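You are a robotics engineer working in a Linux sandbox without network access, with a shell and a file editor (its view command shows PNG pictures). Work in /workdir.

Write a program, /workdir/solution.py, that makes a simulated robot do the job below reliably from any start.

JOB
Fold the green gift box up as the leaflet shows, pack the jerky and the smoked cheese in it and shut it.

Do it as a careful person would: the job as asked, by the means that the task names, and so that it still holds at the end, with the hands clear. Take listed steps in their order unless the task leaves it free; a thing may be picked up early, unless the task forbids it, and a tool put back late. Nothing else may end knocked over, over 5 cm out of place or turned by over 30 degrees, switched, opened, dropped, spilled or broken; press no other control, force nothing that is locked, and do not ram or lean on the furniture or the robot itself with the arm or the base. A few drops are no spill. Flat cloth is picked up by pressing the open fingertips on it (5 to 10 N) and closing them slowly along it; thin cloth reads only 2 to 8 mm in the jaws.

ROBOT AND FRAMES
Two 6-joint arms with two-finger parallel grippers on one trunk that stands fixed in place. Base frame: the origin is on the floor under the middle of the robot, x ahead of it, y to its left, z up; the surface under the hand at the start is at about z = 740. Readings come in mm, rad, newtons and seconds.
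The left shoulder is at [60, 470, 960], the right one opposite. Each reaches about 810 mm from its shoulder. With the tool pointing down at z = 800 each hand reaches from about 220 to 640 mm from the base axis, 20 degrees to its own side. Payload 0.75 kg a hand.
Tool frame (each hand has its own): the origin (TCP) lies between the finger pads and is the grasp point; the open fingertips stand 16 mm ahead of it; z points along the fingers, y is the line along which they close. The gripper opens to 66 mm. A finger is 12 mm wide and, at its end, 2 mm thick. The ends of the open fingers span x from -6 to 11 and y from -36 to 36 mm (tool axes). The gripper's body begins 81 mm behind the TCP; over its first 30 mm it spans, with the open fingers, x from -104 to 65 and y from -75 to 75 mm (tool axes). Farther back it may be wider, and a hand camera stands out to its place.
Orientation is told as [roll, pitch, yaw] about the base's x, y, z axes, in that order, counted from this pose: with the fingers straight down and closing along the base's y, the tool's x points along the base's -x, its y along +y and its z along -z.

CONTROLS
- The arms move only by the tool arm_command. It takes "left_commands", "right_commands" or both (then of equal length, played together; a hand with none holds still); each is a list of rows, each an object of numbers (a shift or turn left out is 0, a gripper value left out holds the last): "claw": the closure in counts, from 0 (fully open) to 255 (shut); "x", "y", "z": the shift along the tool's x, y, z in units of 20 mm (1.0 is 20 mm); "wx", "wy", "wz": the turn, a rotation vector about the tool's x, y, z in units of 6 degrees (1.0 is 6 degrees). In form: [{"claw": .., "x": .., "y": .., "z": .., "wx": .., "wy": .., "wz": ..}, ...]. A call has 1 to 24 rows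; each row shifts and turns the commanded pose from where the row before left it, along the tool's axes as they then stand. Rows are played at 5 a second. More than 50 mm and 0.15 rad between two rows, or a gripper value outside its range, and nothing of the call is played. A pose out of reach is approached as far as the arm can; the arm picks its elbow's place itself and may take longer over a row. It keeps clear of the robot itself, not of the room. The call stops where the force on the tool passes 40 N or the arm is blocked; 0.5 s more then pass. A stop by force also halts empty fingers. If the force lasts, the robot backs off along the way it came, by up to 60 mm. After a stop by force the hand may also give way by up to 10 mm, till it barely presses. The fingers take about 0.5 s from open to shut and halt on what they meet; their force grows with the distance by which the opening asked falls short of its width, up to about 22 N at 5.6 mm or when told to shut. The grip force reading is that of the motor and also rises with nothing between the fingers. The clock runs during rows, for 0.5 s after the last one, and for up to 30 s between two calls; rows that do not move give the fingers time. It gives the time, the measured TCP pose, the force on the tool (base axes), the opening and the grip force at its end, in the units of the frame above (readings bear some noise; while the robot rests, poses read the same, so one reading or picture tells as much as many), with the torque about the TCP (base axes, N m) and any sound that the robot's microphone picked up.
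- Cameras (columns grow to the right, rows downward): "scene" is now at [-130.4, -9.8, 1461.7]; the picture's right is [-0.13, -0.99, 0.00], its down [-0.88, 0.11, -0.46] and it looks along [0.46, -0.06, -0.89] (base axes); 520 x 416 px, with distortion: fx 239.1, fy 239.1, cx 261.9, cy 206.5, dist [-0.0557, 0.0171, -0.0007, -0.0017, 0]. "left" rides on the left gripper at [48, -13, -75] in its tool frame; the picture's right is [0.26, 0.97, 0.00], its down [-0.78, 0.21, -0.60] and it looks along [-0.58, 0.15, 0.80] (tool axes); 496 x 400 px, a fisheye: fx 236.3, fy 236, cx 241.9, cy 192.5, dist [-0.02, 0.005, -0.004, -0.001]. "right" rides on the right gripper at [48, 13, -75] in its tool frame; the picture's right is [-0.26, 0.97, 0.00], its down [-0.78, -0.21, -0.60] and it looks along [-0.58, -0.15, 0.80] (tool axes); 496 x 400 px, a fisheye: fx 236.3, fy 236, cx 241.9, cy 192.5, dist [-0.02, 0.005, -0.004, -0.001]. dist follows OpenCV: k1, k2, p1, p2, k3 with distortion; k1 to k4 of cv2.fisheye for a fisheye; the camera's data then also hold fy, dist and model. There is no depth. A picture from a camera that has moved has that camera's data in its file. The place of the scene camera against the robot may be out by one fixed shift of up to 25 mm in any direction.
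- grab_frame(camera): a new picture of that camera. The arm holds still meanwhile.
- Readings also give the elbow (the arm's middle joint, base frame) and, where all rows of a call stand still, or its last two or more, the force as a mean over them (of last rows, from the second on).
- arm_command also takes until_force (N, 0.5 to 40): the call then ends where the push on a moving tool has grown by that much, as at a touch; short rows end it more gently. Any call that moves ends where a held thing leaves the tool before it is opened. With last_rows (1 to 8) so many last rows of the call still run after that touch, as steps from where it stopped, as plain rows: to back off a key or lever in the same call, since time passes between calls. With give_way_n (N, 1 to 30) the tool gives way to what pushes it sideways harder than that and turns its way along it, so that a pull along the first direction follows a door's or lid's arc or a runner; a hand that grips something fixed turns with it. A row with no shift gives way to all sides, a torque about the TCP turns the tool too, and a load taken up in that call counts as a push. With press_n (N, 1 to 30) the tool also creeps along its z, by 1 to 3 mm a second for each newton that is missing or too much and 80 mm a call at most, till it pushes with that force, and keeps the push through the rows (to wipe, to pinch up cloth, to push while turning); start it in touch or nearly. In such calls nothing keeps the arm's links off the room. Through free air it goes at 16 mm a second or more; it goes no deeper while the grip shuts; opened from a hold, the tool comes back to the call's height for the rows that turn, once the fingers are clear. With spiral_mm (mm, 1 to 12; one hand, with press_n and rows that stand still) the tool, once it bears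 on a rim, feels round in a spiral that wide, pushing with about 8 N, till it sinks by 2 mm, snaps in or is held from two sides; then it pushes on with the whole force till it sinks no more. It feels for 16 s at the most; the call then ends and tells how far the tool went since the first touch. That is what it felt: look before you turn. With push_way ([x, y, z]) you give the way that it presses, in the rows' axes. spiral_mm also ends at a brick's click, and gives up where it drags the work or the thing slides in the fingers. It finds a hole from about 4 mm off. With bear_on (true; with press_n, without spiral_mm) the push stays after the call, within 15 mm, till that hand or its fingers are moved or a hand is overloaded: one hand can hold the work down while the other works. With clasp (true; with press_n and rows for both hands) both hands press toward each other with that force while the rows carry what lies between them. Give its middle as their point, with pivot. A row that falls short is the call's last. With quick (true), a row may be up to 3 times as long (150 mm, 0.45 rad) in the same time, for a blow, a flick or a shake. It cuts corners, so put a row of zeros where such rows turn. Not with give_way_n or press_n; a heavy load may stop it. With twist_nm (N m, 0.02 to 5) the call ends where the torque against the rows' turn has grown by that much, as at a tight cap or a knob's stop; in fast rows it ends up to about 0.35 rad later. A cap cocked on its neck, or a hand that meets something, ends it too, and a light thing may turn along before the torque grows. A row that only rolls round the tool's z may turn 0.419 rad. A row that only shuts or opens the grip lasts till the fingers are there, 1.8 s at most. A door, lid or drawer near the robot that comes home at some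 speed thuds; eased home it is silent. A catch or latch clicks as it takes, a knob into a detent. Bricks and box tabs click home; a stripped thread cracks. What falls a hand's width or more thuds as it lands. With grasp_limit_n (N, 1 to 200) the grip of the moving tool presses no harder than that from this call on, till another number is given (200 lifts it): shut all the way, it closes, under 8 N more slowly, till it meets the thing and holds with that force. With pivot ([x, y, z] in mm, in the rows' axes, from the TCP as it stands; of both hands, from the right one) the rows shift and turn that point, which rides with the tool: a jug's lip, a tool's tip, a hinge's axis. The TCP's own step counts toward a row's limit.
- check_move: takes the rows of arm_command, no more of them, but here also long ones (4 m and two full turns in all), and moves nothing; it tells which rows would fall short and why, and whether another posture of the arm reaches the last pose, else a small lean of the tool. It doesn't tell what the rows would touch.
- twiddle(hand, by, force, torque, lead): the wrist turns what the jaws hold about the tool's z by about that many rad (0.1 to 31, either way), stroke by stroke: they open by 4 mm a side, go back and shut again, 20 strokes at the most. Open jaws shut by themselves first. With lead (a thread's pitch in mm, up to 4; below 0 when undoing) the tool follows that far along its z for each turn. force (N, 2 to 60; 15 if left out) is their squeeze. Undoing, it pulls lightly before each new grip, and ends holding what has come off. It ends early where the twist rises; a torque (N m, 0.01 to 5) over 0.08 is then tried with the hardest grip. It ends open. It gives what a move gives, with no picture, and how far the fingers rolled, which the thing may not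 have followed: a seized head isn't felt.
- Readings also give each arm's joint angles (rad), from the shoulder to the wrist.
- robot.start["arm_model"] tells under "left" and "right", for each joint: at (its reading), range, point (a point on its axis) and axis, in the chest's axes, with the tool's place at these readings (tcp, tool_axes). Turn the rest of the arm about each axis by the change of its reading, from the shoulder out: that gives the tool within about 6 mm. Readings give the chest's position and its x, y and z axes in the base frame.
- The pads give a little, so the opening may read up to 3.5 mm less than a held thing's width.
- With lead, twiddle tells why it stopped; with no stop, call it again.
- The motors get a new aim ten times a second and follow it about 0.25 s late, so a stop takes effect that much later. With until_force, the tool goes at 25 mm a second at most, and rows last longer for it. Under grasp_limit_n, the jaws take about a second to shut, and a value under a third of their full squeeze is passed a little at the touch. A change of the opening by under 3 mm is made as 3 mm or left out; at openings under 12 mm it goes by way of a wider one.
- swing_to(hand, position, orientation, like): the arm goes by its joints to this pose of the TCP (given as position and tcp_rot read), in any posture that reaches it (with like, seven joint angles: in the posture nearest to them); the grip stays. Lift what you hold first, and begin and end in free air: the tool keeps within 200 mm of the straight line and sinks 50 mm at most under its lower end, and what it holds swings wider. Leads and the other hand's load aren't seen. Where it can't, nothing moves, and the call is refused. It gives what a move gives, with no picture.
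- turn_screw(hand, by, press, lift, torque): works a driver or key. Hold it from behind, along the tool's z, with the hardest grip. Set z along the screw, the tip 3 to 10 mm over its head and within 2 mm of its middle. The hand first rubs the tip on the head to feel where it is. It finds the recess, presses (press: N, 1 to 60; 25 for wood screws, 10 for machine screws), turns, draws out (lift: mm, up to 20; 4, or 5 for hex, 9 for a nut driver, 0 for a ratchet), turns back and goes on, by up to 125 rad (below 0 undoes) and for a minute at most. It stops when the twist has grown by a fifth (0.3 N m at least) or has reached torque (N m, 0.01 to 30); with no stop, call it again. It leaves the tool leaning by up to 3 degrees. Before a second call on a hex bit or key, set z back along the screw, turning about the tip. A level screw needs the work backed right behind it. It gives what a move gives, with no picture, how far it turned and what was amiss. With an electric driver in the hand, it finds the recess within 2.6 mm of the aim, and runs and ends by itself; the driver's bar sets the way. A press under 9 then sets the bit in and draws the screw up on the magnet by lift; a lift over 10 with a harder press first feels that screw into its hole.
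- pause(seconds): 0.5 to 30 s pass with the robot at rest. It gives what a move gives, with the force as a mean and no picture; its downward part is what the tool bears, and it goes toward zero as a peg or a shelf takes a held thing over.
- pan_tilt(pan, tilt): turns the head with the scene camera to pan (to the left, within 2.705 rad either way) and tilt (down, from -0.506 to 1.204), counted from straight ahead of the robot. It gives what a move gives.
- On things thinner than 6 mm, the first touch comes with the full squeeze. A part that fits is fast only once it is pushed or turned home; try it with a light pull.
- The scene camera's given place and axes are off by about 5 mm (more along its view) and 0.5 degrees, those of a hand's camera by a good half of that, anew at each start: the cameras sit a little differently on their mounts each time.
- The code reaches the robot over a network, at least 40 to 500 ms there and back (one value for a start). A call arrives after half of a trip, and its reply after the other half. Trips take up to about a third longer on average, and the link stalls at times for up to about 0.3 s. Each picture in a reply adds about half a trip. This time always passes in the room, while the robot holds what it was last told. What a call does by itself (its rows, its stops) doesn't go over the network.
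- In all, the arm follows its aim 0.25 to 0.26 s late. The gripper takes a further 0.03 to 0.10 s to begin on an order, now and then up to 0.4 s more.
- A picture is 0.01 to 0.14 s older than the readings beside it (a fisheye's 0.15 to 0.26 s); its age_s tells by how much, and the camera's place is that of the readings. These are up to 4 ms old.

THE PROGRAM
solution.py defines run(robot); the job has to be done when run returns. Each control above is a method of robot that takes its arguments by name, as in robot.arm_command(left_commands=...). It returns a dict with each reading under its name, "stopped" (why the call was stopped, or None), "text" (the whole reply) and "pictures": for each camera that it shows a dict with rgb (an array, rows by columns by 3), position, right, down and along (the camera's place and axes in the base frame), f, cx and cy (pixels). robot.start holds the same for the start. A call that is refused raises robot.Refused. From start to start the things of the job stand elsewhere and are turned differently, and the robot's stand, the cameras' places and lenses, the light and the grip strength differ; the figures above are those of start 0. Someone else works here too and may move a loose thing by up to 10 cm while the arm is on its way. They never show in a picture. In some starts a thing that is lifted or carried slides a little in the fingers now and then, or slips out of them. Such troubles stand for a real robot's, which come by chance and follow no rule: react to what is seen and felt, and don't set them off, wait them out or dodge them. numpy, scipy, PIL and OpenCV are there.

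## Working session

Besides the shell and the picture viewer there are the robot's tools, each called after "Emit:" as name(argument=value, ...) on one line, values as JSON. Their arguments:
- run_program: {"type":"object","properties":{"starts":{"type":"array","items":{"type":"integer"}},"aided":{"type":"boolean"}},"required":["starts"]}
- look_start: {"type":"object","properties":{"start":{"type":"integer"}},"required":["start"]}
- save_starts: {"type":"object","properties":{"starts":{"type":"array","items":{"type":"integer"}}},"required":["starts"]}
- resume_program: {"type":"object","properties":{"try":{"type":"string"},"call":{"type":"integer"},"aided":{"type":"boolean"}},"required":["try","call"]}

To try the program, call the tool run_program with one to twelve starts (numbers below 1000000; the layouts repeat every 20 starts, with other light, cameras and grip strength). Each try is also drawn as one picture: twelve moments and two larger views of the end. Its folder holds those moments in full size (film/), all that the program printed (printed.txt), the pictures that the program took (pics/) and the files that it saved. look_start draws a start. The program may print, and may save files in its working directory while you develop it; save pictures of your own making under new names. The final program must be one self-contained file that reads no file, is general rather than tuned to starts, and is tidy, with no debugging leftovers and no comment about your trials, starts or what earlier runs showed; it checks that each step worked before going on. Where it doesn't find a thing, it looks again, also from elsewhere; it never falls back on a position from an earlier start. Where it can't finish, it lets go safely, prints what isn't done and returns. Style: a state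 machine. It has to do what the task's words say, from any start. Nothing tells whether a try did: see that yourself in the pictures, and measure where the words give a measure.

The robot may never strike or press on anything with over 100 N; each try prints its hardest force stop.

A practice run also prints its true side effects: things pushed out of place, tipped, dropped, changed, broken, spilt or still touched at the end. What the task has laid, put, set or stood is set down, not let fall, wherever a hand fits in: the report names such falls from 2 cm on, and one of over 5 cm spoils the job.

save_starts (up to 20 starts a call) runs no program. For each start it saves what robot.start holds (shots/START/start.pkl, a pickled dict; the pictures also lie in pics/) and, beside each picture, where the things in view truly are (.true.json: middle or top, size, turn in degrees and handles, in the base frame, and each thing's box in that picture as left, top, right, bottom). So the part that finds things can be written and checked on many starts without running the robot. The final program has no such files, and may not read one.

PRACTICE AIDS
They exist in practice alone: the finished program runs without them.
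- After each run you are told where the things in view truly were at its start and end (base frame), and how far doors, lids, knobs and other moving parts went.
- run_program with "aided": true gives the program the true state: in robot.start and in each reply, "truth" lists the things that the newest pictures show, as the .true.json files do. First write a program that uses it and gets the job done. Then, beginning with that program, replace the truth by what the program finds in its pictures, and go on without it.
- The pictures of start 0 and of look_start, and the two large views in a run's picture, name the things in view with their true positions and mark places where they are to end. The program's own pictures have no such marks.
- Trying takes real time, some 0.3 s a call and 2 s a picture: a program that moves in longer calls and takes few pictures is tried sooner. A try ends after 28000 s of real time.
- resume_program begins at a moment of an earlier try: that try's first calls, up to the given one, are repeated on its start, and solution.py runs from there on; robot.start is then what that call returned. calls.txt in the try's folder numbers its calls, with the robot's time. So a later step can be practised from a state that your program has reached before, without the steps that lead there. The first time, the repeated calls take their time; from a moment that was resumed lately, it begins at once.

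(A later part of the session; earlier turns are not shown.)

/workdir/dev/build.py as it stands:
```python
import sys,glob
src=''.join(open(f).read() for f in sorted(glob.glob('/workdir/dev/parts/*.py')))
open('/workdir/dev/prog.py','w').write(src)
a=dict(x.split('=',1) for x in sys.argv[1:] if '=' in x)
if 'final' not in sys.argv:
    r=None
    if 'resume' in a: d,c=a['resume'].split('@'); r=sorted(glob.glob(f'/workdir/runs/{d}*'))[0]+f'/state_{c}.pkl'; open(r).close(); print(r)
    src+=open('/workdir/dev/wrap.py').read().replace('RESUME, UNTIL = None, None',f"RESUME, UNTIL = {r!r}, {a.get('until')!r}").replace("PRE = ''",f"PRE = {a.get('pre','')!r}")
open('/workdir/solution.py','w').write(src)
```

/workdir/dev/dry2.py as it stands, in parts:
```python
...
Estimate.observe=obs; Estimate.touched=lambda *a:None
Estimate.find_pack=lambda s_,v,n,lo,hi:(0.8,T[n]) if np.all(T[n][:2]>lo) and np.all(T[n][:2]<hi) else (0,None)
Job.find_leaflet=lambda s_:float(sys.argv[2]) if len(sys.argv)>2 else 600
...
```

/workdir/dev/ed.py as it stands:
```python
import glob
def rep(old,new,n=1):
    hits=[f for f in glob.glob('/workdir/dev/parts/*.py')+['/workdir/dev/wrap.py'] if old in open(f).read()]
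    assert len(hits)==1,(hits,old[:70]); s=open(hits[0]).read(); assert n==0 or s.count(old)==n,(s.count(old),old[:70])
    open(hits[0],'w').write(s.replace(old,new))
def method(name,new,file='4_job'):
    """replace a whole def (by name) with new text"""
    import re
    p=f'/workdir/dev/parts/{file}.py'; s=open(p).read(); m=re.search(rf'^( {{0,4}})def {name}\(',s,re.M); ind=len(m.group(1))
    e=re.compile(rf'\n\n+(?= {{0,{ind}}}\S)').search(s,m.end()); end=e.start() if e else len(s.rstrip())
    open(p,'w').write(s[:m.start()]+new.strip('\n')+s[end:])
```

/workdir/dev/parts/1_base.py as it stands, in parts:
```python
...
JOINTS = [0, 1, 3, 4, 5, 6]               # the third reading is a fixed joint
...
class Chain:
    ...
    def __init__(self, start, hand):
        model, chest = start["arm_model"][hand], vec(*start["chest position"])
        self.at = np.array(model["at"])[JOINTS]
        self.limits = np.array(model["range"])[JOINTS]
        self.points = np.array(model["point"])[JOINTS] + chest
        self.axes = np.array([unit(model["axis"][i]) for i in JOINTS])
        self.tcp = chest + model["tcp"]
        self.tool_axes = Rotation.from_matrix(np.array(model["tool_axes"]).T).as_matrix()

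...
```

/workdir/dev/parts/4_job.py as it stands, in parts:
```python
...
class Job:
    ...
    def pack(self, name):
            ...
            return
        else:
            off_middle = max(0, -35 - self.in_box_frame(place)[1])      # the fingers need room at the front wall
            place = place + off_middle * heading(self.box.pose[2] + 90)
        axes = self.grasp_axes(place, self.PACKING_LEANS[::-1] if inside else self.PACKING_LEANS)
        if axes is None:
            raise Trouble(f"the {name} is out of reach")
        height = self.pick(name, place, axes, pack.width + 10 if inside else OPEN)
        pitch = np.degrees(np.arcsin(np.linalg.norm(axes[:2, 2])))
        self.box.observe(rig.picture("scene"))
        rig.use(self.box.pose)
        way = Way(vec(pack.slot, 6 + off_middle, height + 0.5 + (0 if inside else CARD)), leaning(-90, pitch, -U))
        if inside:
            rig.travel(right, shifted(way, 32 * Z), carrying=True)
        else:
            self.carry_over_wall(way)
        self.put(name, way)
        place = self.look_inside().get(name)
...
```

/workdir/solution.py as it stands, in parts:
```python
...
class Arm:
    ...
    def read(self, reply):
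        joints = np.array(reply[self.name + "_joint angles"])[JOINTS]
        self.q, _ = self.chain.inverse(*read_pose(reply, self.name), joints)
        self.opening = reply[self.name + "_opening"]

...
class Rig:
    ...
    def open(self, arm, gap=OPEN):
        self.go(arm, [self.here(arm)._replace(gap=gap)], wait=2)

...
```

```bash
cd /workdir; python3 dev/build.py final; for s in 0 2 3 7 13 19; do python3 dev/dry2.py $s 520 > /tmp/dry_old_$s.txt 2>&1 & done; wait; cd dev; python3 - <<'E'
from ed import *
rep('''        self.limits = np.array(model["range"])[JOINTS]
''','''        self.limits = np.array(model["range"])[JOINTS]
        self.limits[2, 0] = 0.25          # beyond this the elbow would pass through straight and flip
''')
rep('''        pitch = np.degrees(np.arcsin(np.linalg.norm(axes[:2, 2])))
''','''        pitch = np.degrees(np.arcsin(np.linalg.norm(axes[:2, 2]))) + (15 if off_middle else 0)
''')
E
cd ..; python3 dev/build.py final; for s in 0 2 3 7 13 19; do python3 dev/dry2.py $s 520 > /tmp/dry_new_$s.txt 2>&1 & done; wait; for s in 0 2 3 7 13 19; do echo == $s; diff <(sed 's/:[0-9]*//g' /tmp/dry_old_$s.txt) <(sed 's/:[0-9]*//g' /tmp/dry_new_$s.txt) | cut -c1-200; done; cat /tmp/dry_new_3.txt | cut -c1-160
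```

```text
== 0
14c14
<   File "/workdir/dev/prog.py", line 925, in run
---
>   File "/workdir/dev/prog.py", line 926, in run
16c16
<   File "/workdir/dev/prog.py", line 1777, in pack
---
>   File "/workdir/dev/prog.py", line 1778, in pack
19c19
<   File "/workdir/dev/prog.py", line 1747, in look_inside
---
>   File "/workdir/dev/prog.py", line 1748, in look_inside
== 2
16c16
<   File "/workdir/dev/prog.py", line 925, in run
---
>   File "/workdir/dev/prog.py", line 926, in run
18c18
<   File "/workdir/dev/prog.py", line 1777, in pack
---
>   File "/workdir/dev/prog.py", line 1778, in pack
21c21
<   File "/workdir/dev/prog.py", line 1747, in look_inside
---
>   File "/workdir/dev/prog.py", line 1748, in look_inside
== 3
15c15
<   File "/workdir/dev/prog.py", line 925, in run
---
>   File "/workdir/dev/prog.py", line 926, in run
17c17
<   File "/workdir/dev/prog.py", line 1777, in pack
---
>   File "/workdir/dev/prog.py", line 1778, in pack
20c20
<   File "/workdir/dev/prog.py", line 1747, in look_inside
---
>   File "/workdir/dev/prog.py", line 1748, in look_inside
== 7
13c13
<   File "/workdir/dev/prog.py", line 925, in run
---
>   File "/workdir/dev/prog.py", line 926, in run
15c15
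<   File "/workdir/dev/prog.py", line 1777, in pack
---
>   File "/workdir/dev/prog.py", line 1778, in pack
18c18
<   File "/workdir/dev/prog.py", line 1747, in look_inside
---
>   File "/workdir/dev/prog.py", line 1748, in look_inside
== 13
14c14
<   File "/workdir/dev/prog.py", line 925, in run
---
>   File "/workdir/dev/prog.py", line 926, in run
16c16
<   File "/workdir/dev/prog.py", line 1777, in pack
---
>   File "/workdir/dev/prog.py", line 1778, in pack
19c19
<   File "/workdir/dev/prog.py", line 1747, in look_inside
---
>   File "/workdir/dev/prog.py", line 1748, in look_inside
== 19
16c16
<   File "/workdir/dev/prog.py", line 925, in run
---
>   File "/workdir/dev/prog.py", line 926, in run
18c18
<   File "/workdir/dev/prog.py", line 1777, in pack
---
>   File "/workdir/dev/prog.py", line 1778, in pack
21c21
<   File "/workdir/dev/prog.py", line 1747, in look_inside
---
>   File "/workdir/dev/prog.py", line 1748, in look_inside
   put smoked cheese [ 438. -240.  173.] -> [ 435. -280.  173.]
   put jerky [ 313. -262.  -88.] -> [ 315. -340.  -88.]
219 fold_ears:1286 {'plate': 25}
220 fold_ears:1286 {'plate': 25}
221 fold_ears:1286 {'plate': 25}
241 fold_ears:1291 {'plate': 25}
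242 fold_ears:1291 {'plate': 28}
314 latch_front:1413 {'hands': 10}
357 fold_wing:1514 {'plate': 25}
358 fold_wing:1516 {'plate': 25}
Traceback (most recent call last):
  File "/workdir/dev/dry2.py", line 73, in <module>
    job.run(); print('calls',S['n'],'seconds',S['rows']/5,'pictures',S['pics'])
    ~~~~~~~^^
  File "/workdir/dev/prog.py", line 926, in run
    detour = getattr(self, state[0])(*state[1:])
  File "/workdir/dev/prog.py", line 1778, in pack
    place, off_middle = self.look_inside().get(name), 0
                        ~~~~~~~~~~~~~~~~^^
  File "/workdir/dev/prog.py", line 1748, in look_inside
    self.box.find_pack(view, name, (-60, 10), (60, 60), slope), key=lambda found: found[0])
    ~~~~~~~~~~~~~~~~~~^^^^^^^^^^^^^^^^^^^^^^^^^^^^^^^^^^^^^^^^
TypeError: <lambda>() takes 5 positional arguments but 6 were given
```

```bash
cd /workdir; sed -i 's/Estimate.find_pack=lambda s_,v,n,lo,hi:(0.8,T\[n\]) if np.all/Estimate.find_pack=lambda s_,v,n,lo,hi,*a:(0.8,T[n]) if not a and np.all/' dev/dry2.py; for s in 0 2 3 7 13 19; do python3 dev/dry2.py $s 520 > /tmp/dry_new_$s.txt 2>&1 & done; wait; tail -qn 3 /tmp/dry_new_*.txt | cut -c1-150; python3 dev/build.py final; awk 'length>120' solution.py; python3 -c "import ast;ast.parse(open('/workdir/solution.py').read())"; cp solution.py dev/solution_B.py; tail -5 solution.py
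```

```text
458 rest:974 shut_lid:1903 {'box': 0}
The box is folded, packed and shut.
calls 482 seconds 796.0 pictures 69
459 rest:974 shut_lid:1903 {'box': 0}
The box is folded, packed and shut.
calls 483 seconds 797.1 pictures 69
485 rest:974 shut_lid:1903 {'box': 0}
The box is folded, packed and shut.
calls 509 seconds 834.7 pictures 75
473 rest:974 shut_lid:1903 {'box': 0}
The box is folded, packed and shut.
calls 497 seconds 815.1 pictures 72
473 rest:974 shut_lid:1903 {'box': 0}
The box is folded, packed and shut.
calls 497 seconds 812.7 pictures 71
442 rest:974 shut_lid:1903 {'box': 0}
The box is folded, packed and shut.
calls 466 seconds 772.6 pictures 67
        return 180 - self.box.angle("back") - self.box.angle("lid")


def run(robot):
    Job(robot).run()
```

Emit:
run_program(starts=[100,101,102,103,104,105,106,107,108,109,110,111], aided=false)

```text
start 100: the program ran to its end; ended at 1035 s after 559 calls; force stops 0; side effects: none; picture: runs/082_start100/film.png
truly, at the start (base frame, mm): green gift box middle [338.0, 16.0, 741.0], turned 1.0 degrees; jerky middle [381.0, -315.0, 750.0], turned 174.0 degrees; green gift box inside top [338.0, 17.0, 743.0], turned 1.0 degrees; smoked cheese middle [466.0, -228.0, 751.0], turned 161.0 degrees; green gift box right side middle [451.0, 17.0, 741.0], turned to -0.0 degrees (shut 90.0, open 0.0); green gift box back wall middle [336.0, 124.0, 741.0], turned to -0.0 degrees (shut 90.0, open 0.0); green gift box front wall middle [339.0, -93.0, 741.0], turned to -0.0 degrees (shut 90.0, open 0.0); green gift box left side middle [224.0, 14.0, 741.0], turned to -0.0 degrees (shut 90.0, open 0.0); breaker points middle [333.0, -513.0, 748.0], turned -90.0 degrees; green gift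 box wall top middle [340.0, -122.0, 741.0], turned to -0.0 degrees (shut 90.0, open 0.0); green gift box right back ear middle [449.0, 125.0, 741.0], turned to 0.0 degrees (shut 90.0, open 0.0); gift box leaflet middle [598.0, 36.0, 873.0], turned -91.0 degrees; green gift box right front ear middle [452.0, -90.0, 741.0], turned to -0.0 degrees (shut 90.0, open 0.0); green gift box inner wall middle [340.0, -152.0, 741.0], turned to -0.0 degrees (shut 90.0, open 0.0); condenser middle [408.0, -513.0, 748.0], turned -90.0 degrees; green gift box left back ear middle [223.0, 122.0, 741.0], turned to 0.0 degrees (shut 90.0, open 0.0)
truly, at the end (base frame, mm): green gift box middle [334.0, -4.0, 741.0], turned 0.0 degrees; smoked cheese middle [363.0, 3.0, 754.0], turned -90.0 degrees; breaker points middle [333.0, -513.0, 748.0], turned -90.0 degrees; green gift box wall top middle [334.0, -83.0, 795.0], turned to 85.6 degrees (shut 90.0, open 0.0); condenser middle [408.0, -513.0, 748.0], turned -90.0 degrees; green gift box front wall middle [334.0, -86.0, 768.0], turned to 89.5 degrees (shut 90.0, open 0.0); green gift box inner wall middle [334.0, -79.0, 769.0], turned to 93.6 degrees (shut 90.0, open 0.0); green gift box lid flap middle [334.0, -74.0, 772.0], turned to 87.1 degrees (shut 90.0, open 0.0); breaker plate middle [359.0, -610.0, 749.0], turned -90.0 degrees; green gift box lid middle [334.0, 3.0, 794.0], turned to 92.7 degrees (shut 90.0, open 0.0); green gift box left lid wing middle [251.0, 0.0, 774.0], turned to 88.0 degrees (shut 90.0, open 0.0); green gift box left side middle [247.0, -4.0, 768.0], turned to 89.3 degrees (shut 90.0, open 0.0); green gift box right lid wing middle [416.0, 0.0, 774.0], turned to 88.0 degrees (shut 90.0, open 0.0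); green gift box right side middle [420.0, -4.0, 768.0], turned to 89.3 degrees (shut 90.0, open 0.0); green gift box back wall middle [334.0, 78.0, 768.0], turned to 87.7 degrees (shut 90.0, open 0.0); green gift box left back ear middle [276.0, 74.0, 768.0], turned to 89.5 degrees (shut 90.0, open 0.0)
truly, parts that move: green gift box right side turns from 90 (shut) to 0 (open) degrees: -0 at the start, -0 to 148.9 on the way, 89.3 at the end; green gift box back wall turns from 90 (shut) to 0 (open) degrees: -0 at the start, -1.7 to 90.5 on the way, 87.7 at the end; green gift box front wall turns from 90 (shut) to 0 (open) degrees: -0 at the start, -4.9 to 90.6 on the way, 89.5 at the end; green gift box left side turns from 90 (shut) to 0 (open) degrees: -0 at the start, -0 to 158.7 on the way, 89.3 at the end; green gift box wall top turns from 90 (shut) to 0 (open) degrees: -0 at the start, -1.9 to 89.6 on the way, 85.6 at the end; green gift box right back ear turns from 90 (shut) to 0 (open) degrees: 0 at the start, -35.7 to 159.5 on the way, 89.5 at the end; green gift box right front ear turns from 90 (shut) to 0 (open) degrees: -0 at the start, -35.8 to 147.2 on the way, 89.6 at the end; green gift box inner wall turns from 90 (shut) to 0 (open) degrees: -0 at the start, -0.2 to 124.1 on the way, 93.6 at the end
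The box is folded, packed and shut.

start 101: the program ran to its end; ended at 954 s after 563 calls; force stops 0; side effects: none; picture: runs/082_start101/film.png
truly, at the start (base frame, mm): green gift box middle [339.0, 35.0, 741.0], turned 10.0 degrees; jerky middle [518.0, -200.0, 750.0], turned -66.0 degrees; green gift box inside top [339.0, 37.0, 743.0], turned 10.0 degrees; smoked cheese middle [321.0, -227.0, 751.0], turned 83.0 degrees; green gift box left side middle [228.0, 17.0, 741.0], turned to -0.0 degrees (shut 90.0, open 0.0); green gift box back wall middle [322.0, 142.0, 741.0], turned to -0.0 degrees (shut 90.0, open 0.0); green gift box left back ear middle [210.0, 123.0, 741.0], turned to 0.0 degrees (shut 90.0, open 0.0); green gift box inner wall middle [367.0, -130.0, 741.0], turned to -0.0 degrees (shut 90.0, open 0.0); green gift box front wall middle [357.0, -72.0, 741.0], turned to -0.0 degrees (shut 90.0, open 0.0); green gift box left front ear middle [246.0, -89.0, 741.0], turned to -0.0 degrees (shut 90.0, open 0.0); green gift box wall top middle [362.0, -101.0, 741.0], turned to -0.0 degrees (shut 90.0, open 0.0); green gift box right side middle [451.0, 54.0, 741.0], turned to -0.0 degrees (shut 90.0, open 0.0); green gift box right back ear middle [433.0, 160.0, 741.0], turned to 0.0 degrees (shut 90.0, open 0.0); green gift box lid middle [305.0, 244.0, 741.0], turned to 0.0 degrees (shut 90.0, open 0.0); green gift box left lid wing middle [203.0, 230.0, 741.0], turned to 0.0 degrees (shut 90.0, open 0.0); green gift box right front ear middle [469.0, -52.0, 741.0], turned to -0.0 degrees (shut 90.0, open 0.0)
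truly, at the end (base frame, mm): green gift box middle [348.0, -6.0, 741.0], turned 0.0 degrees; smoked cheese middle [380.0, -1.0, 754.0], turned 89.0 degrees; breaker points middle [333.0, -513.0, 748.0], turned -90.0 degrees; green gift box wall top middle [348.0, -85.0, 795.0], turned to 87.6 degrees (shut 90.0, open 0.0); condenser middle [408.0, -513.0, 748.0], turned -90.0 degrees; green gift box front wall middle [348.0, -88.0, 768.0], turned to 89.5 degrees (shut 90.0, open 0.0); green gift box inner wall middle [348.0, -81.0, 769.0], turned to 91.7 degrees (shut 90.0, open 0.0); green gift box lid flap middle [348.0, -76.0, 771.0], turned to 87.0 degrees (shut 90.0, open 0.0); breaker plate middle [359.0, -610.0, 749.0], turned -90.0 degrees; green gift box lid middle [348.0, 1.0, 794.0], turned to 92.7 degrees (shut 90.0, open 0.0); green gift box left side middle [261.0, -6.0, 768.0], turned to 89.4 degrees (shut 90.0, open 0.0); green gift box left lid wing middle [265.0, -2.0, 774.0], turned to 88.0 degrees (shut 90.0, open 0.0); green gift box right lid wing middle [430.0, -3.0, 774.0], turned to 88.8 degrees (shut 90.0, open 0.0); green gift box right side middle [435.0, -7.0, 768.0], turned to 89.4 degrees (shut 90.0, open 0.0); green gift box left back ear middle [291.0, 73.0, 768.0], turned to 89.5 degrees (shut 90.0, open 0.0); green gift box back wall middle [349.0, 76.0, 768.0], turned to 87.6 degrees (shut 90.0, open 0.0)
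truly, parts that move: green gift box left side turns from 90 (shut) to 0 (open) degrees: -0 at the start, -0 to 157.7 on the way, 89.4 at the end; green gift box back wall turns from 90 (shut) to 0 (open) degrees: -0 at the start, -1.8 to 90.5 on the way, 87.6 at the end; green gift box left back ear turns from 90 (shut) to 0 (open) degrees: 0 at the start, -67.7 to 159.1 on the way, 89.5 at the end; green gift box inner wall turns from 90 (shut) to 0 (open) degrees: -0 at the start, -0.1 to 127.5 on the way, 91.7 at the end; green gift box front wall turns from 90 (shut) to 0 (open) degrees: -0 at the start, -5.3 to 90.5 on the way, 89.5 at the end; green gift box left front ear turns from 90 (shut) to 0 (open) degrees: -0 at the start, -67.7 to 145.7 on the way, 89.6 at the end; green gift box wall top turns from 90 (shut) to 0 (open) degrees: -0 at the start, -1.5 to 88.8 on the way, 87.6 at the end; green gift box right side turns from 90 (shut) to 0 (open) degrees: -0 at the start, -0 to 156.7 on the way, 89.4 at the end
The box is folded, packed and shut.

start 102: the program ran to its end; ended at 1240 s after 626 calls; force stops 0; side effects: none; picture: runs/082_start102/film.png
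truly, at the start (base frame, mm): green gift box middle [382.0, 94.0, 741.0], turned 20.0 degrees; jerky middle [320.0, -180.0, 750.0], turned 87.0 degrees; green gift box inside top [381.0, 96.0, 743.0], turned 20.0 degrees; smoked cheese middle [598.0, -156.0, 751.0], turned 160.0 degrees; green gift box back wall middle [345.0, 196.0, 741.0], turned to -0.0 degrees (shut 90.0, open 0.0); green gift box right back ear middle [452.0, 234.0, 741.0], turned to 0.0 degrees (shut 90.0, open 0.0); green gift box right side middle [488.0, 132.0, 741.0], turned to -0.0 degrees (shut 90.0, open 0.0); green gift box lid middle [311.0, 293.0, 741.0], turned to 0.0 degrees (shut 90.0, open 0.0); green gift box left back ear middle [239.0, 158.0, 741.0], turned to 0.0 degrees (shut 90.0, open 0.0); green gift box right lid wing middle [406.0, 331.0, 741.0], turned to 0.0 degrees (shut 90.0, open 0.0); green gift box left side middle [275.0, 56.0, 741.0], turned to -0.0 degrees (shut 90.0, open 0.0); green gift box left lid wing middle [213.0, 262.0, 741.0], turned to 0.0 degrees (shut 90.0, open 0.0); green gift box front wall middle [418.0, -8.0, 741.0], turned to -0.0 degrees (shut 90.0, open 0.0); gift box leaflet middle [656.0, 174.0, 873.0], turned -93.0 degrees; green gift box right front ear middle [524.0, 31.0, 741.0], turned to -0.0 degrees (shut 90.0, open 0.0); green gift box left front ear middle [311.0, -45.0, 741.0], turned to -0.0 degrees (shut 90.0, open 0.0)
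truly, at the end (base frame, mm): green gift box middle [359.0, -6.0, 741.0], turned -1.0 degrees; smoked cheese middle [391.0, -4.0, 754.0], turned -91.0 degrees; breaker points middle [383.0, -463.0, 748.0], turned -90.0 degrees; condenser middle [458.0, -463.0, 748.0], turned -90.0 degrees; green gift box wall top middle [358.0, -85.0, 795.0], turned to 87.5 degrees (shut 90.0, open 0.0); green gift box front wall middle [358.0, -88.0, 768.0], turned to 89.5 degrees (shut 90.0, open 0.0); green gift box inner wall middle [358.0, -81.0, 769.0], turned to 91.7 degrees (shut 90.0, open 0.0); green gift box lid flap middle [358.0, -76.0, 771.0], turned to 87.0 degrees (shut 90.0, open 0.0); breaker plate middle [409.0, -560.0, 749.0], turned -90.0 degrees; green gift box lid middle [359.0, 1.0, 794.0], turned to 92.8 degrees (shut 90.0, open 0.0); green gift box left side middle [272.0, -4.0, 768.0], turned to 89.4 degrees (shut 90.0, open 0.0); green gift box left lid wing middle [277.0, -1.0, 773.0], turned to 88.0 degrees (shut 90.0, open 0.0); green gift box right lid wing middle [442.0, -4.0, 773.0], turned to 88.0 degrees (shut 90.0, open 0.0); green gift box right side middle [446.0, -8.0, 768.0], turned to 89.4 degrees (shut 90.0, open 0.0); green gift box left back ear middle [303.0, 73.0, 768.0], turned to 89.6 degrees (shut 90.0, open 0.0); green gift box back wall middle [361.0, 76.0, 768.0], turned to 87.7 degrees (shut 90.0, open 0.0)
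truly, parts that move: green gift box back wall turns from 90 (shut) to 0 (open) degrees: -0 at the start, -1.8 to 90.5 on the way, 87.7 at the end; green gift box right back ear turns from 90 (shut) to 0 (open) degrees: 0 at the start, -63.1 to 160.4 on the way, 89.6 at the end; green gift box right side turns from 90 (shut) to 0 (open) degrees: -0 at the start, -0 to 156.4 on the way, 89.4 at the end; green gift box lid turns from 90 (shut) to 0 (open) degrees: 0 at the start, -12.9 to 92.8 on the way, 92.8 at the end; green gift box left back ear turns from 90 (shut) to 0 (open) degrees: 0 at the start, -35.2 to 161.5 on the way, 89.6 at the end; green gift box right lid wing turns from 90 (shut) to 0 (open) degrees: 0 at the start, 0 to 149.2 on the way, 88 at the end; green gift box left side turns from 90 (shut) to 0 (open) degrees: -0 at the start, -0 to 148.7 on the way, 89.4 at the end; green gift box left lid wing turns from 90 (shut) to 0 (open) degrees: 0 at the start, -0.1 to 144.2 on the way, 88 at the end
The box is folded, packed and shut.

start 103: the program ran to its end; ended at 1105 s after 593 calls; force stops 0; side effects: none; picture: runs/082_start103/film.png
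truly, at the start (base frame, mm): green gift box middle [334.0, 18.0, 741.0], turned -8.0 degrees; jerky middle [313.0, -262.0, 750.0], turned -88.0 degrees; green gift box inside top [334.0, 19.0, 743.0], turned -8.0 degrees; smoked cheese middle [438.0, -240.0, 751.0], turned 173.0 degrees; green gift box left side middle [222.0, 33.0, 741.0], turned to -0.0 degrees (shut 90.0, open 0.0); green gift box front wall middle [320.0, -90.0, 741.0], turned to -0.0 degrees (shut 90.0, open 0.0); green gift box left front ear middle [208.0, -74.0, 741.0], turned to -0.0 degrees (shut 90.0, open 0.0); green gift box wall top middle [316.0, -119.0, 741.0], turned to -0.0 degrees (shut 90.0, open 0.0); green gift box back wall middle [349.0, 125.0, 741.0], turned to -0.0 degrees (shut 90.0, open 0.0); green gift box left back ear middle [237.0, 139.0, 741.0], turned to 0.0 degrees (shut 90.0, open 0.0); green gift box right side middle [446.0, 3.0, 741.0], turned to -0.0 degrees (shut 90.0, open 0.0); green gift box inner wall middle [312.0, -148.0, 741.0], turned to -0.0 degrees (shut 90.0, open 0.0); green gift box right front ear middle [432.0, -104.0, 741.0], turned to -0.0 degrees (shut 90.0, open 0.0); green gift box right back ear middle [461.0, 109.0, 741.0], turned to 0.0 degrees (shut 90.0, open 0.0); breaker points middle [333.0, -513.0, 748.0], turned -90.0 degrees; gift box leaflet middle [588.0, 55.0, 873.0], turned -91.0 degrees
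truly, at the end (base frame, mm): green gift box middle [327.0, -8.0, 741.0], turned -2.0 degrees; smoked cheese middle [357.0, 0.0, 754.0], turned -92.0 degrees; breaker points middle [333.0, -513.0, 748.0], turned -90.0 degrees; green gift box wall top middle [324.0, -87.0, 795.0], turned to 88.3 degrees (shut 90.0, open 0.0); green gift box front wall middle [324.0, -90.0, 768.0], turned to 89.5 degrees (shut 90.0, open 0.0); condenser middle [408.0, -513.0, 748.0], turned -90.0 degrees; green gift box inner wall middle [324.0, -83.0, 769.0], turned to 90.9 degrees (shut 90.0, open 0.0); green gift box lid flap middle [324.0, -78.0, 771.0], turned to 87.0 degrees (shut 90.0, open 0.0); green gift box lid middle [328.0, -1.0, 794.0], turned to 92.8 degrees (shut 90.0, open 0.0); breaker plate middle [359.0, -610.0, 749.0], turned -90.0 degrees; green gift box left lid wing middle [245.0, -1.0, 773.0], turned to 88.0 degrees (shut 90.0, open 0.0); green gift box left side middle [241.0, -5.0, 768.0], turned to 89.3 degrees (shut 90.0, open 0.0); green gift box right lid wing middle [410.0, -8.0, 773.0], turned to 88.0 degrees (shut 90.0, open 0.0); green gift box right side middle [414.0, -12.0, 768.0], turned to 89.3 degrees (shut 90.0, open 0.0); green gift box back wall middle [331.0, 74.0, 768.0], turned to 87.6 degrees (shut 90.0, open 0.0); green gift box right back ear middle [388.0, 68.0, 768.0], turned to 89.5 degrees (shut 90.0, open 0.0)
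truly, parts that move: green gift box left side turns from 90 (shut) to 0 (open) degrees: -0 at the start, -0 to 157.9 on the way, 89.3 at the end; green gift box front wall turns from 90 (shut) to 0 (open) degrees: -0 at the start, -6.4 to 90.6 on the way, 89.5 at the end; green gift box left front ear turns from 90 (shut) to 0 (open) degrees: -0 at the start, -68.5 to 145 on the way, 89.6 at the end; green gift box wall top turns from 90 (shut) to 0 (open) degrees: -0 at the start, -3.5 to 89.6 on the way, 88.3 at the end; green gift box back wall turns from 90 (shut) to 0 (open) degrees: -0 at the start, -1.8 to 90.5 on the way, 87.6 at the end; green gift box left back ear turns from 90 (shut) to 0 (open) degrees: 0 at the start, -68.4 to 159.4 on the way, 89.5 at the end; green gift box right side turns from 90 (shut) to 0 (open) degrees: -0 at the start, -0 to 157.2 on the way, 89.3 at the end; green gift box inner wall turns from 90 (shut) to 0 (open) degrees: -0 at the start, -0.1 to 128.2 on the way, 90.9 at the end
The box is folded, packed and shut.

start 104: the program ran to its end; ended at 1089 s after 620 calls; force stops 0; side effects: none; picture: runs/082_start104/film.png
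truly, at the start (base frame, mm): green gift box middle [378.0, 199.0, 741.0], turned -2.0 degrees; jerky middle [394.0, -148.0, 750.0], turned -162.0 degrees; green gift box inside top [378.0, 201.0, 743.0], turned -2.0 degrees; smoked cheese middle [546.0, -33.0, 751.0], turned -76.0 degrees; green gift box back wall middle [382.0, 307.0, 741.0], turned to -0.0 degrees (shut 90.0, open 0.0); green gift box left side middle [265.0, 204.0, 741.0], turned to -0.0 degrees (shut 90.0, open 0.0); green gift box left back ear middle [269.0, 311.0, 741.0], turned to 0.0 degrees (shut 90.0, open 0.0); green gift box front wall middle [373.0, 91.0, 741.0], turned to -0.0 degrees (shut 90.0, open 0.0); green gift box right side middle [491.0, 194.0, 741.0], turned to -0.0 degrees (shut 90.0, open 0.0); green gift box right back ear middle [495.0, 302.0, 741.0], turned to 0.0 degrees (shut 90.0, open 0.0); green gift box left front ear middle [260.0, 96.0, 741.0], turned to -0.0 degrees (shut 90.0, open 0.0); green gift box wall top middle [372.0, 61.0, 741.0], turned to -0.0 degrees (shut 90.0, open 0.0); distributor shaft middle [502.0, -775.0, 793.0], turned -90.0 degrees; green gift box lid middle [386.0, 410.0, 741.0], turned to 0.0 degrees (shut 90.0, open 0.0); green gift box right front ear middle [486.0, 87.0, 741.0], turned to -0.0 degrees (shut 90.0, open 0.0); green gift box inner wall middle [371.0, 31.0, 741.0], turned to -0.0 degrees (shut 90.0, open 0.0)
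truly, at the end (base frame, mm): green gift box middle [358.0, -6.0, 741.0], turned -1.0 degrees; smoked cheese middle [388.0, 4.0, 754.0], turned -91.0 degrees; breaker points middle [383.0, -363.0, 748.0], turned -90.0 degrees; condenser middle [458.0, -363.0, 748.0], turned -90.0 degrees; breaker plate middle [409.0, -460.0, 749.0], turned -90.0 degrees; green gift box wall top middle [356.0, -84.0, 795.0], turned to 86.8 degrees (shut 90.0, open 0.0); green gift box front wall middle [356.0, -87.0, 768.0], turned to 89.5 degrees (shut 90.0, open 0.0); green gift box inner wall middle [356.0, -80.0, 769.0], turned to 92.4 degrees (shut 90.0, open 0.0); green gift box lid flap middle [356.0, -76.0, 771.0], turned to 86.9 degrees (shut 90.0, open 0.0); green gift box lid middle [358.0, 1.0, 794.0], turned to 92.9 degrees (shut 90.0, open 0.0); green gift box left side middle [271.0, -3.0, 768.0], turned to 89.4 degrees (shut 90.0, open 0.0); green gift box left lid wing middle [276.0, 0.0, 773.0], turned to 88.0 degrees (shut 90.0, open 0.0); green gift box right lid wing middle [441.0, -4.0, 773.0], turned to 88.0 degrees (shut 90.0, open 0.0); green gift box right side middle [445.0, -8.0, 768.0], turned to 89.4 degrees (shut 90.0, open 0.0); green gift box back wall middle [360.0, 77.0, 768.0], turned to 87.7 degrees (shut 90.0, open 0.0); green gift box right back ear middle [418.0, 71.0, 768.0], turned to 89.6 degrees (shut 90.0, open 0.0)
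truly, parts that move: green gift box back wall turns from 90 (shut) to 0 (open) degrees: -0 at the start, -1.8 to 90.5 on the way, 87.7 at the end; green gift box left side turns from 90 (shut) to 0 (open) degrees: -0 at the start, -0 to 157.1 on the way, 89.4 at the end; green gift box left back ear turns from 90 (shut) to 0 (open) degrees: 0 at the start, -65.9 to 160.2 on the way, 89.6 at the end; green gift box front wall turns from 90 (shut) to 0 (open) degrees: -0 at the start, -4.5 to 90.6 on the way, 89.5 at the end; green gift box right side turns from 90 (shut) to 0 (open) degrees: -0 at the start, -0 to 158.7 on the way, 89.4 at the end; green gift box right back ear turns from 90 (shut) to 0 (open) degrees: 0 at the start, -70.9 to 160.6 on the way, 89.6 at the end; green gift box left front ear turns from 90 (shut) to 0 (open) degrees: -0 at the start, -65.9 to 146 on the way, 89.6 at the end; green gift box wall top turns from 90 (shut) to 0 (open) degrees: -0 at the start, -1.8 to 88.6 on the way, 86.8 at the end
pack: the move was stopped: stopped in row 3 (right hand): the held thing left the tool; the commanded pose is now the measured one
The box is folded, packed and shut.

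start 105: the program ran to its end; ended at 997 s after 586 calls; force stops 0; side effects: none; picture: runs/082_start105/film.png
truly, at the start (base frame, mm): green gift box middle [329.0, 157.0, 741.0], turned 3.0 degrees; jerky middle [382.0, -124.0, 750.0], turned 7.0 degrees; green gift box inside top [329.0, 159.0, 743.0], turned 3.0 degrees; smoked cheese middle [379.0, -197.0, 751.0], turned -177.0 degrees; green gift box back wall middle [323.0, 265.0, 741.0], turned to -0.0 degrees (shut 90.0, open 0.0); green gift box right back ear middle [436.0, 270.0, 741.0], turned to 0.0 degrees (shut 90.0, open 0.0); green gift box right side middle [442.0, 163.0, 741.0], turned to -0.0 degrees (shut 90.0, open 0.0); green gift box inner wall middle [337.0, -11.0, 741.0], turned to -0.0 degrees (shut 90.0, open 0.0); green gift box left back ear middle [211.0, 259.0, 741.0], turned to 0.0 degrees (shut 90.0, open 0.0); green gift box left side middle [216.0, 151.0, 741.0], turned to -0.0 degrees (shut 90.0, open 0.0); green gift box wall top middle [336.0, 19.0, 741.0], turned to -0.0 degrees (shut 90.0, open 0.0); green gift box lid middle [318.0, 368.0, 741.0], turned to 0.0 degrees (shut 90.0, open 0.0); green gift box front wall middle [334.0, 49.0, 741.0], turned to -0.0 degrees (shut 90.0, open 0.0); green gift box right lid wing middle [420.0, 376.0, 741.0], turned to 0.0 degrees (shut 90.0, open 0.0); green gift box right front ear middle [447.0, 55.0, 741.0], turned to -0.0 degrees (shut 90.0, open 0.0); green gift box left lid wing middle [216.0, 366.0, 741.0], turned to 0.0 degrees (shut 90.0, open 0.0)
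truly, at the end (base frame, mm): green gift box middle [367.0, -2.0, 741.0], turned -1.0 degrees; smoked cheese middle [398.0, 4.0, 754.0], turned -90.0 degrees; breaker points middle [433.0, -413.0, 748.0], turned -90.0 degrees; green gift box wall top middle [365.0, -81.0, 795.0], turned to 85.2 degrees (shut 90.0, open 0.0); condenser middle [508.0, -413.0, 748.0], turned -90.0 degrees; green gift box front wall middle [365.0, -84.0, 768.0], turned to 89.5 degrees (shut 90.0, open 0.0); green gift box inner wall middle [365.0, -77.0, 769.0], turned to 94.0 degrees (shut 90.0, open 0.0); green gift box lid flap middle [366.0, -73.0, 770.0], turned to 86.6 degrees (shut 90.0, open 0.0); breaker plate middle [459.0, -510.0, 749.0], turned -90.0 degrees; green gift box lid middle [367.0, 5.0, 793.0], turned to 93.2 degrees (shut 90.0, open 0.0); green gift box left side middle [280.0, -1.0, 768.0], turned to 89.4 degrees (shut 90.0, open 0.0); green gift box left lid wing middle [284.0, 3.0, 773.0], turned to 88.0 degrees (shut 90.0, open 0.0); green gift box right lid wing middle [449.0, 0.0, 773.0], turned to 88.8 degrees (shut 90.0, open 0.0); green gift box right side middle [453.0, -4.0, 768.0], turned to 89.4 degrees (shut 90.0, open 0.0); green gift box back wall middle [368.0, 80.0, 768.0], turned to 87.7 degrees (shut 90.0, open 0.0); green gift box right back ear middle [425.0, 75.0, 768.0], turned to 89.5 degrees (shut 90.0, open 0.0)
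truly, parts that move: green gift box back wall turns from 90 (shut) to 0 (open) degrees: -0 at the start, -1.8 to 90.5 on the way, 87.7 at the end; green gift box right back ear turns from 90 (shut) to 0 (open) degrees: 0 at the start, -69.4 to 161 on the way, 89.5 at the end; green gift box right side turns from 90 (shut) to 0 (open) degrees: -0 at the start, -0 to 158.3 on the way, 89.4 at the end; green gift box inner wall turns from 90 (shut) to 0 (open) degrees: -0 at the start, -1.4 to 132.2 on the way, 94 at the end; green gift box left back ear turns from 90 (shut) to 0 (open) degrees: 0 at the start, -65.6 to 158.9 on the way, 89.5 at the end; green gift box left side turns from 90 (shut) to 0 (open) degrees: -0 at the start, -0 to 157.1 on the way, 89.4 at the end; green gift box wall top turns from 90 (shut) to 0 (open) degrees: -0 at the start, -0.5 to 88.6 on the way, 85.2 at the end; green gift box lid turns from 90 (shut) to 0 (open) degrees: 0 at the start, -5.5 to 93.2 on the way, 93.2 at the end
The box is folded, packed and shut.

start 106: the program ran to its end; ended at 1243 s after 617 calls; force stops 0; side effects: none; picture: runs/082_start106/film.png
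truly, at the start (base frame, mm): green gift box middle [393.0, 84.0, 741.0], turned 1.0 degrees; jerky middle [466.0, -140.0, 750.0], turned 14.0 degrees; green gift box inside top [393.0, 85.0, 743.0], turned 1.0 degrees; smoked cheese middle [627.0, -161.0, 751.0], turned -142.0 degrees; green gift box back wall middle [392.0, 192.0, 741.0], turned to -0.0 degrees (shut 90.0, open 0.0); green gift box left back ear middle [279.0, 190.0, 741.0], turned to 0.0 degrees (shut 90.0, open 0.0); green gift box right back ear middle [505.0, 192.0, 741.0], turned to 0.0 degrees (shut 90.0, open 0.0); green gift box left side middle [280.0, 82.0, 741.0], turned to -0.0 degrees (shut 90.0, open 0.0); green gift box right side middle [507.0, 85.0, 741.0], turned to -0.0 degrees (shut 90.0, open 0.0); green gift box lid middle [391.0, 295.0, 741.0], turned to 0.0 degrees (shut 90.0, open 0.0); green gift box front wall middle [395.0, -25.0, 741.0], turned to -0.0 degrees (shut 90.0, open 0.0); green gift box left lid wing middle [289.0, 297.0, 741.0], turned to 0.0 degrees (shut 90.0, open 0.0); green gift box right lid wing middle [494.0, 299.0, 741.0], turned to 0.0 degrees (shut 90.0, open 0.0); green gift box wall top middle [395.0, -54.0, 741.0], turned to -0.0 degrees (shut 90.0, open 0.0); green gift box left front ear middle [282.0, -25.0, 741.0], turned to -0.0 degrees (shut 90.0, open 0.0); green gift box right front ear middle [508.0, -23.0, 741.0], turned to -0.0 degrees (shut 90.0, open 0.0)
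truly, at the end (base frame, mm): green gift box middle [364.0, -4.0, 741.0], turned -1.0 degrees; smoked cheese middle [392.0, 3.0, 754.0], turned -90.0 degrees; breaker points middle [483.0, -413.0, 748.0], turned -90.0 degrees; green gift box wall top middle [363.0, -83.0, 795.0], turned to 84.9 degrees (shut 90.0, open 0.0); green gift box front wall middle [363.0, -86.0, 768.0], turned to 89.5 degrees (shut 90.0, open 0.0); green gift box inner wall middle [363.0, -79.0, 769.0], turned to 94.3 degrees (shut 90.0, open 0.0); green gift box lid flap middle [363.0, -75.0, 769.0], turned to 86.9 degrees (shut 90.0, open 0.0); condenser middle [558.0, -413.0, 748.0], turned -90.0 degrees; breaker plate middle [509.0, -510.0, 749.0], turned -90.0 degrees; green gift box lid middle [364.0, 2.0, 793.0], turned to 93.0 degrees (shut 90.0, open 0.0); green gift box left side middle [277.0, -3.0, 768.0], turned to 89.4 degrees (shut 90.0, open 0.0); green gift box left lid wing middle [281.0, 1.0, 772.0], turned to 88.0 degrees (shut 90.0, open 0.0); green gift box right lid wing middle [447.0, -2.0, 772.0], turned to 88.0 degrees (shut 90.0, open 0.0); green gift box right side middle [451.0, -6.0, 768.0], turned to 89.4 degrees (shut 90.0, open 0.0); green gift box left back ear middle [308.0, 75.0, 768.0], turned to 90.1 degrees (shut 90.0, open 0.0); green gift box back wall middle [365.0, 78.0, 768.0], turned to 88.1 degrees (shut 90.0, open 0.0)
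truly, parts that move: green gift box back wall turns from 90 (shut) to 0 (open) degrees: -0 at the start, -1.8 to 90.5 on the way, 88.1 at the end; green gift box left back ear turns from 90 (shut) to 0 (open) degrees: 0 at the start, -58.9 to 160.1 on the way, 90.1 at the end; green gift box right back ear turns from 90 (shut) to 0 (open) degrees: 0 at the start, -58.6 to 159.9 on the way, 90.1 at the end; green gift box left side turns from 90 (shut) to 0 (open) degrees: -0 at the start, -0 to 155 on the way, 89.4 at the end; green gift box right side turns from 90 (shut) to 0 (open) degrees: -0 at the start, -0 to 155 on the way, 89.4 at the end; green gift box lid turns from 90 (shut) to 0 (open) degrees: 0 at the start, -7.3 to 93 on the way, 93 at the end; green gift box front wall turns from 90 (shut) to 0 (open) degrees: -0 at the start, -5.1 to 90.6 on the way, 89.5 at the end; green gift box left lid wing turns from 90 (shut) to 0 (open) degrees: 0 at the start, 0 to 150.3 on the way, 88 at the end
pack: the move was stopped: stopped in row 3 (right hand): the held thing left the tool; the commanded pose is now the measured one
The box is folded, packed and shut.

start 107: the program ran to its end; ended at 1042 s after 613 calls; force stops 0; side effects: none; picture: runs/082_start107/film.png
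truly, at the start (base frame, mm): green gift box middle [329.0, 76.0, 741.0], turned 6.0 degrees; jerky middle [423.0, -313.0, 750.0], turned -79.0 degrees; green gift box inside top [329.0, 77.0, 743.0], turned 6.0 degrees; smoked cheese middle [565.0, -160.0, 751.0], turned -154.0 degrees; green gift box right side middle [442.0, 87.0, 741.0], turned to -0.0 degrees (shut 90.0, open 0.0); green gift box front wall middle [341.0, -32.0, 741.0], turned to -0.0 degrees (shut 90.0, open 0.0); green gift box inner wall middle [347.0, -91.0, 741.0], turned to -0.0 degrees (shut 90.0, open 0.0); green gift box wall top middle [344.0, -62.0, 741.0], turned to -0.0 degrees (shut 90.0, open 0.0); green gift box right front ear middle [453.0, -20.0, 741.0], turned to -0.0 degrees (shut 90.0, open 0.0); green gift box back wall middle [318.0, 183.0, 741.0], turned to -0.0 degrees (shut 90.0, open 0.0); green gift box left side middle [217.0, 64.0, 741.0], turned to -0.0 degrees (shut 90.0, open 0.0); green gift box right back ear middle [431.0, 194.0, 741.0], turned to 0.0 degrees (shut 90.0, open 0.0); gift box leaflet middle [580.0, 171.0, 873.0], turned -86.0 degrees; green gift box left front ear middle [228.0, -43.0, 741.0], turned to -0.0 degrees (shut 90.0, open 0.0); green gift box left back ear middle [206.0, 171.0, 741.0], turned to 0.0 degrees (shut 90.0, open 0.0); green gift box lid middle [307.0, 286.0, 741.0], turned to 0.0 degrees (shut 90.0, open 0.0)
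truly, at the end (base frame, mm): green gift box middle [333.0, -4.0, 741.0], turned 0.0 degrees; smoked cheese middle [364.0, 1.0, 754.0], turned -91.0 degrees; breaker points middle [333.0, -513.0, 748.0], turned -90.0 degrees; green gift box wall top middle [333.0, -83.0, 795.0], turned to 85.1 degrees (shut 90.0, open 0.0); condenser middle [408.0, -513.0, 748.0], turned -90.0 degrees; green gift box front wall middle [333.0, -86.0, 768.0], turned to 89.5 degrees (shut 90.0, open 0.0); green gift box inner wall middle [333.0, -79.0, 769.0], turned to 94.4 degrees (shut 90.0, open 0.0); green gift box lid flap middle [333.0, -75.0, 771.0], turned to 87.8 degrees (shut 90.0, open 0.0); breaker plate middle [359.0, -610.0, 749.0], turned -90.0 degrees; green gift box lid middle [333.0, 2.0, 794.0], turned to 91.9 degrees (shut 90.0, open 0.0); green gift box left lid wing middle [251.0, -1.0, 773.0], turned to 88.0 degrees (shut 90.0, open 0.0); green gift box left side middle [246.0, -4.0, 768.0], turned to 89.3 degrees (shut 90.0, open 0.0); green gift box right lid wing middle [416.0, -1.0, 773.0], turned to 88.0 degrees (shut 90.0, open 0.0); green gift box right side middle [420.0, -4.0, 768.0], turned to 89.3 degrees (shut 90.0, open 0.0); green gift box back wall middle [334.0, 78.0, 768.0], turned to 88.8 degrees (shut 90.0, open 0.0); green gift box left back ear middle [276.0, 75.0, 768.0], turned to 89.5 degrees (shut 90.0, open 0.0)
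truly, parts that move: green gift box right side turns from 90 (shut) to 0 (open) degrees: -0 at the start, -0 to 158 on the way, 89.3 at the end; green gift box front wall turns from 90 (shut) to 0 (open) degrees: -0 at the start, -6.4 to 90.6 on the way, 89.5 at the end; green gift box inner wall turns from 90 (shut) to 0 (open) degrees: -0 at the start, -0 to 125.7 on the way, 94.4 at the end; green gift box wall top turns from 90 (shut) to 0 (open) degrees: -0 at the start, -2.3 to 88.6 on the way, 85.1 at the end; green gift box right front ear turns from 90 (shut) to 0 (open) degrees: -0 at the start, -68.5 to 144.3 on the way, 89.6 at the end; green gift box back wall turns from 90 (shut) to 0 (open) degrees: -0 at the start, -1.9 to 90.5 on the way, 88.8 at the end; green gift box left side turns from 90 (shut) to 0 (open) degrees: -0 at the start, -0 to 158.3 on the way, 89.3 at the end; green gift box right back ear turns from 90 (shut) to 0 (open) degrees: 0 at the start, -68.4 to 159.4 on the way, 89.5 at the end
raise_side: the box does not stay where it is put
The box is folded, packed and shut.

start 108: the program ran to its end; ended at 1043 s after 625 calls; force stops 0; side effects: none; picture: runs/082_start108/film.png
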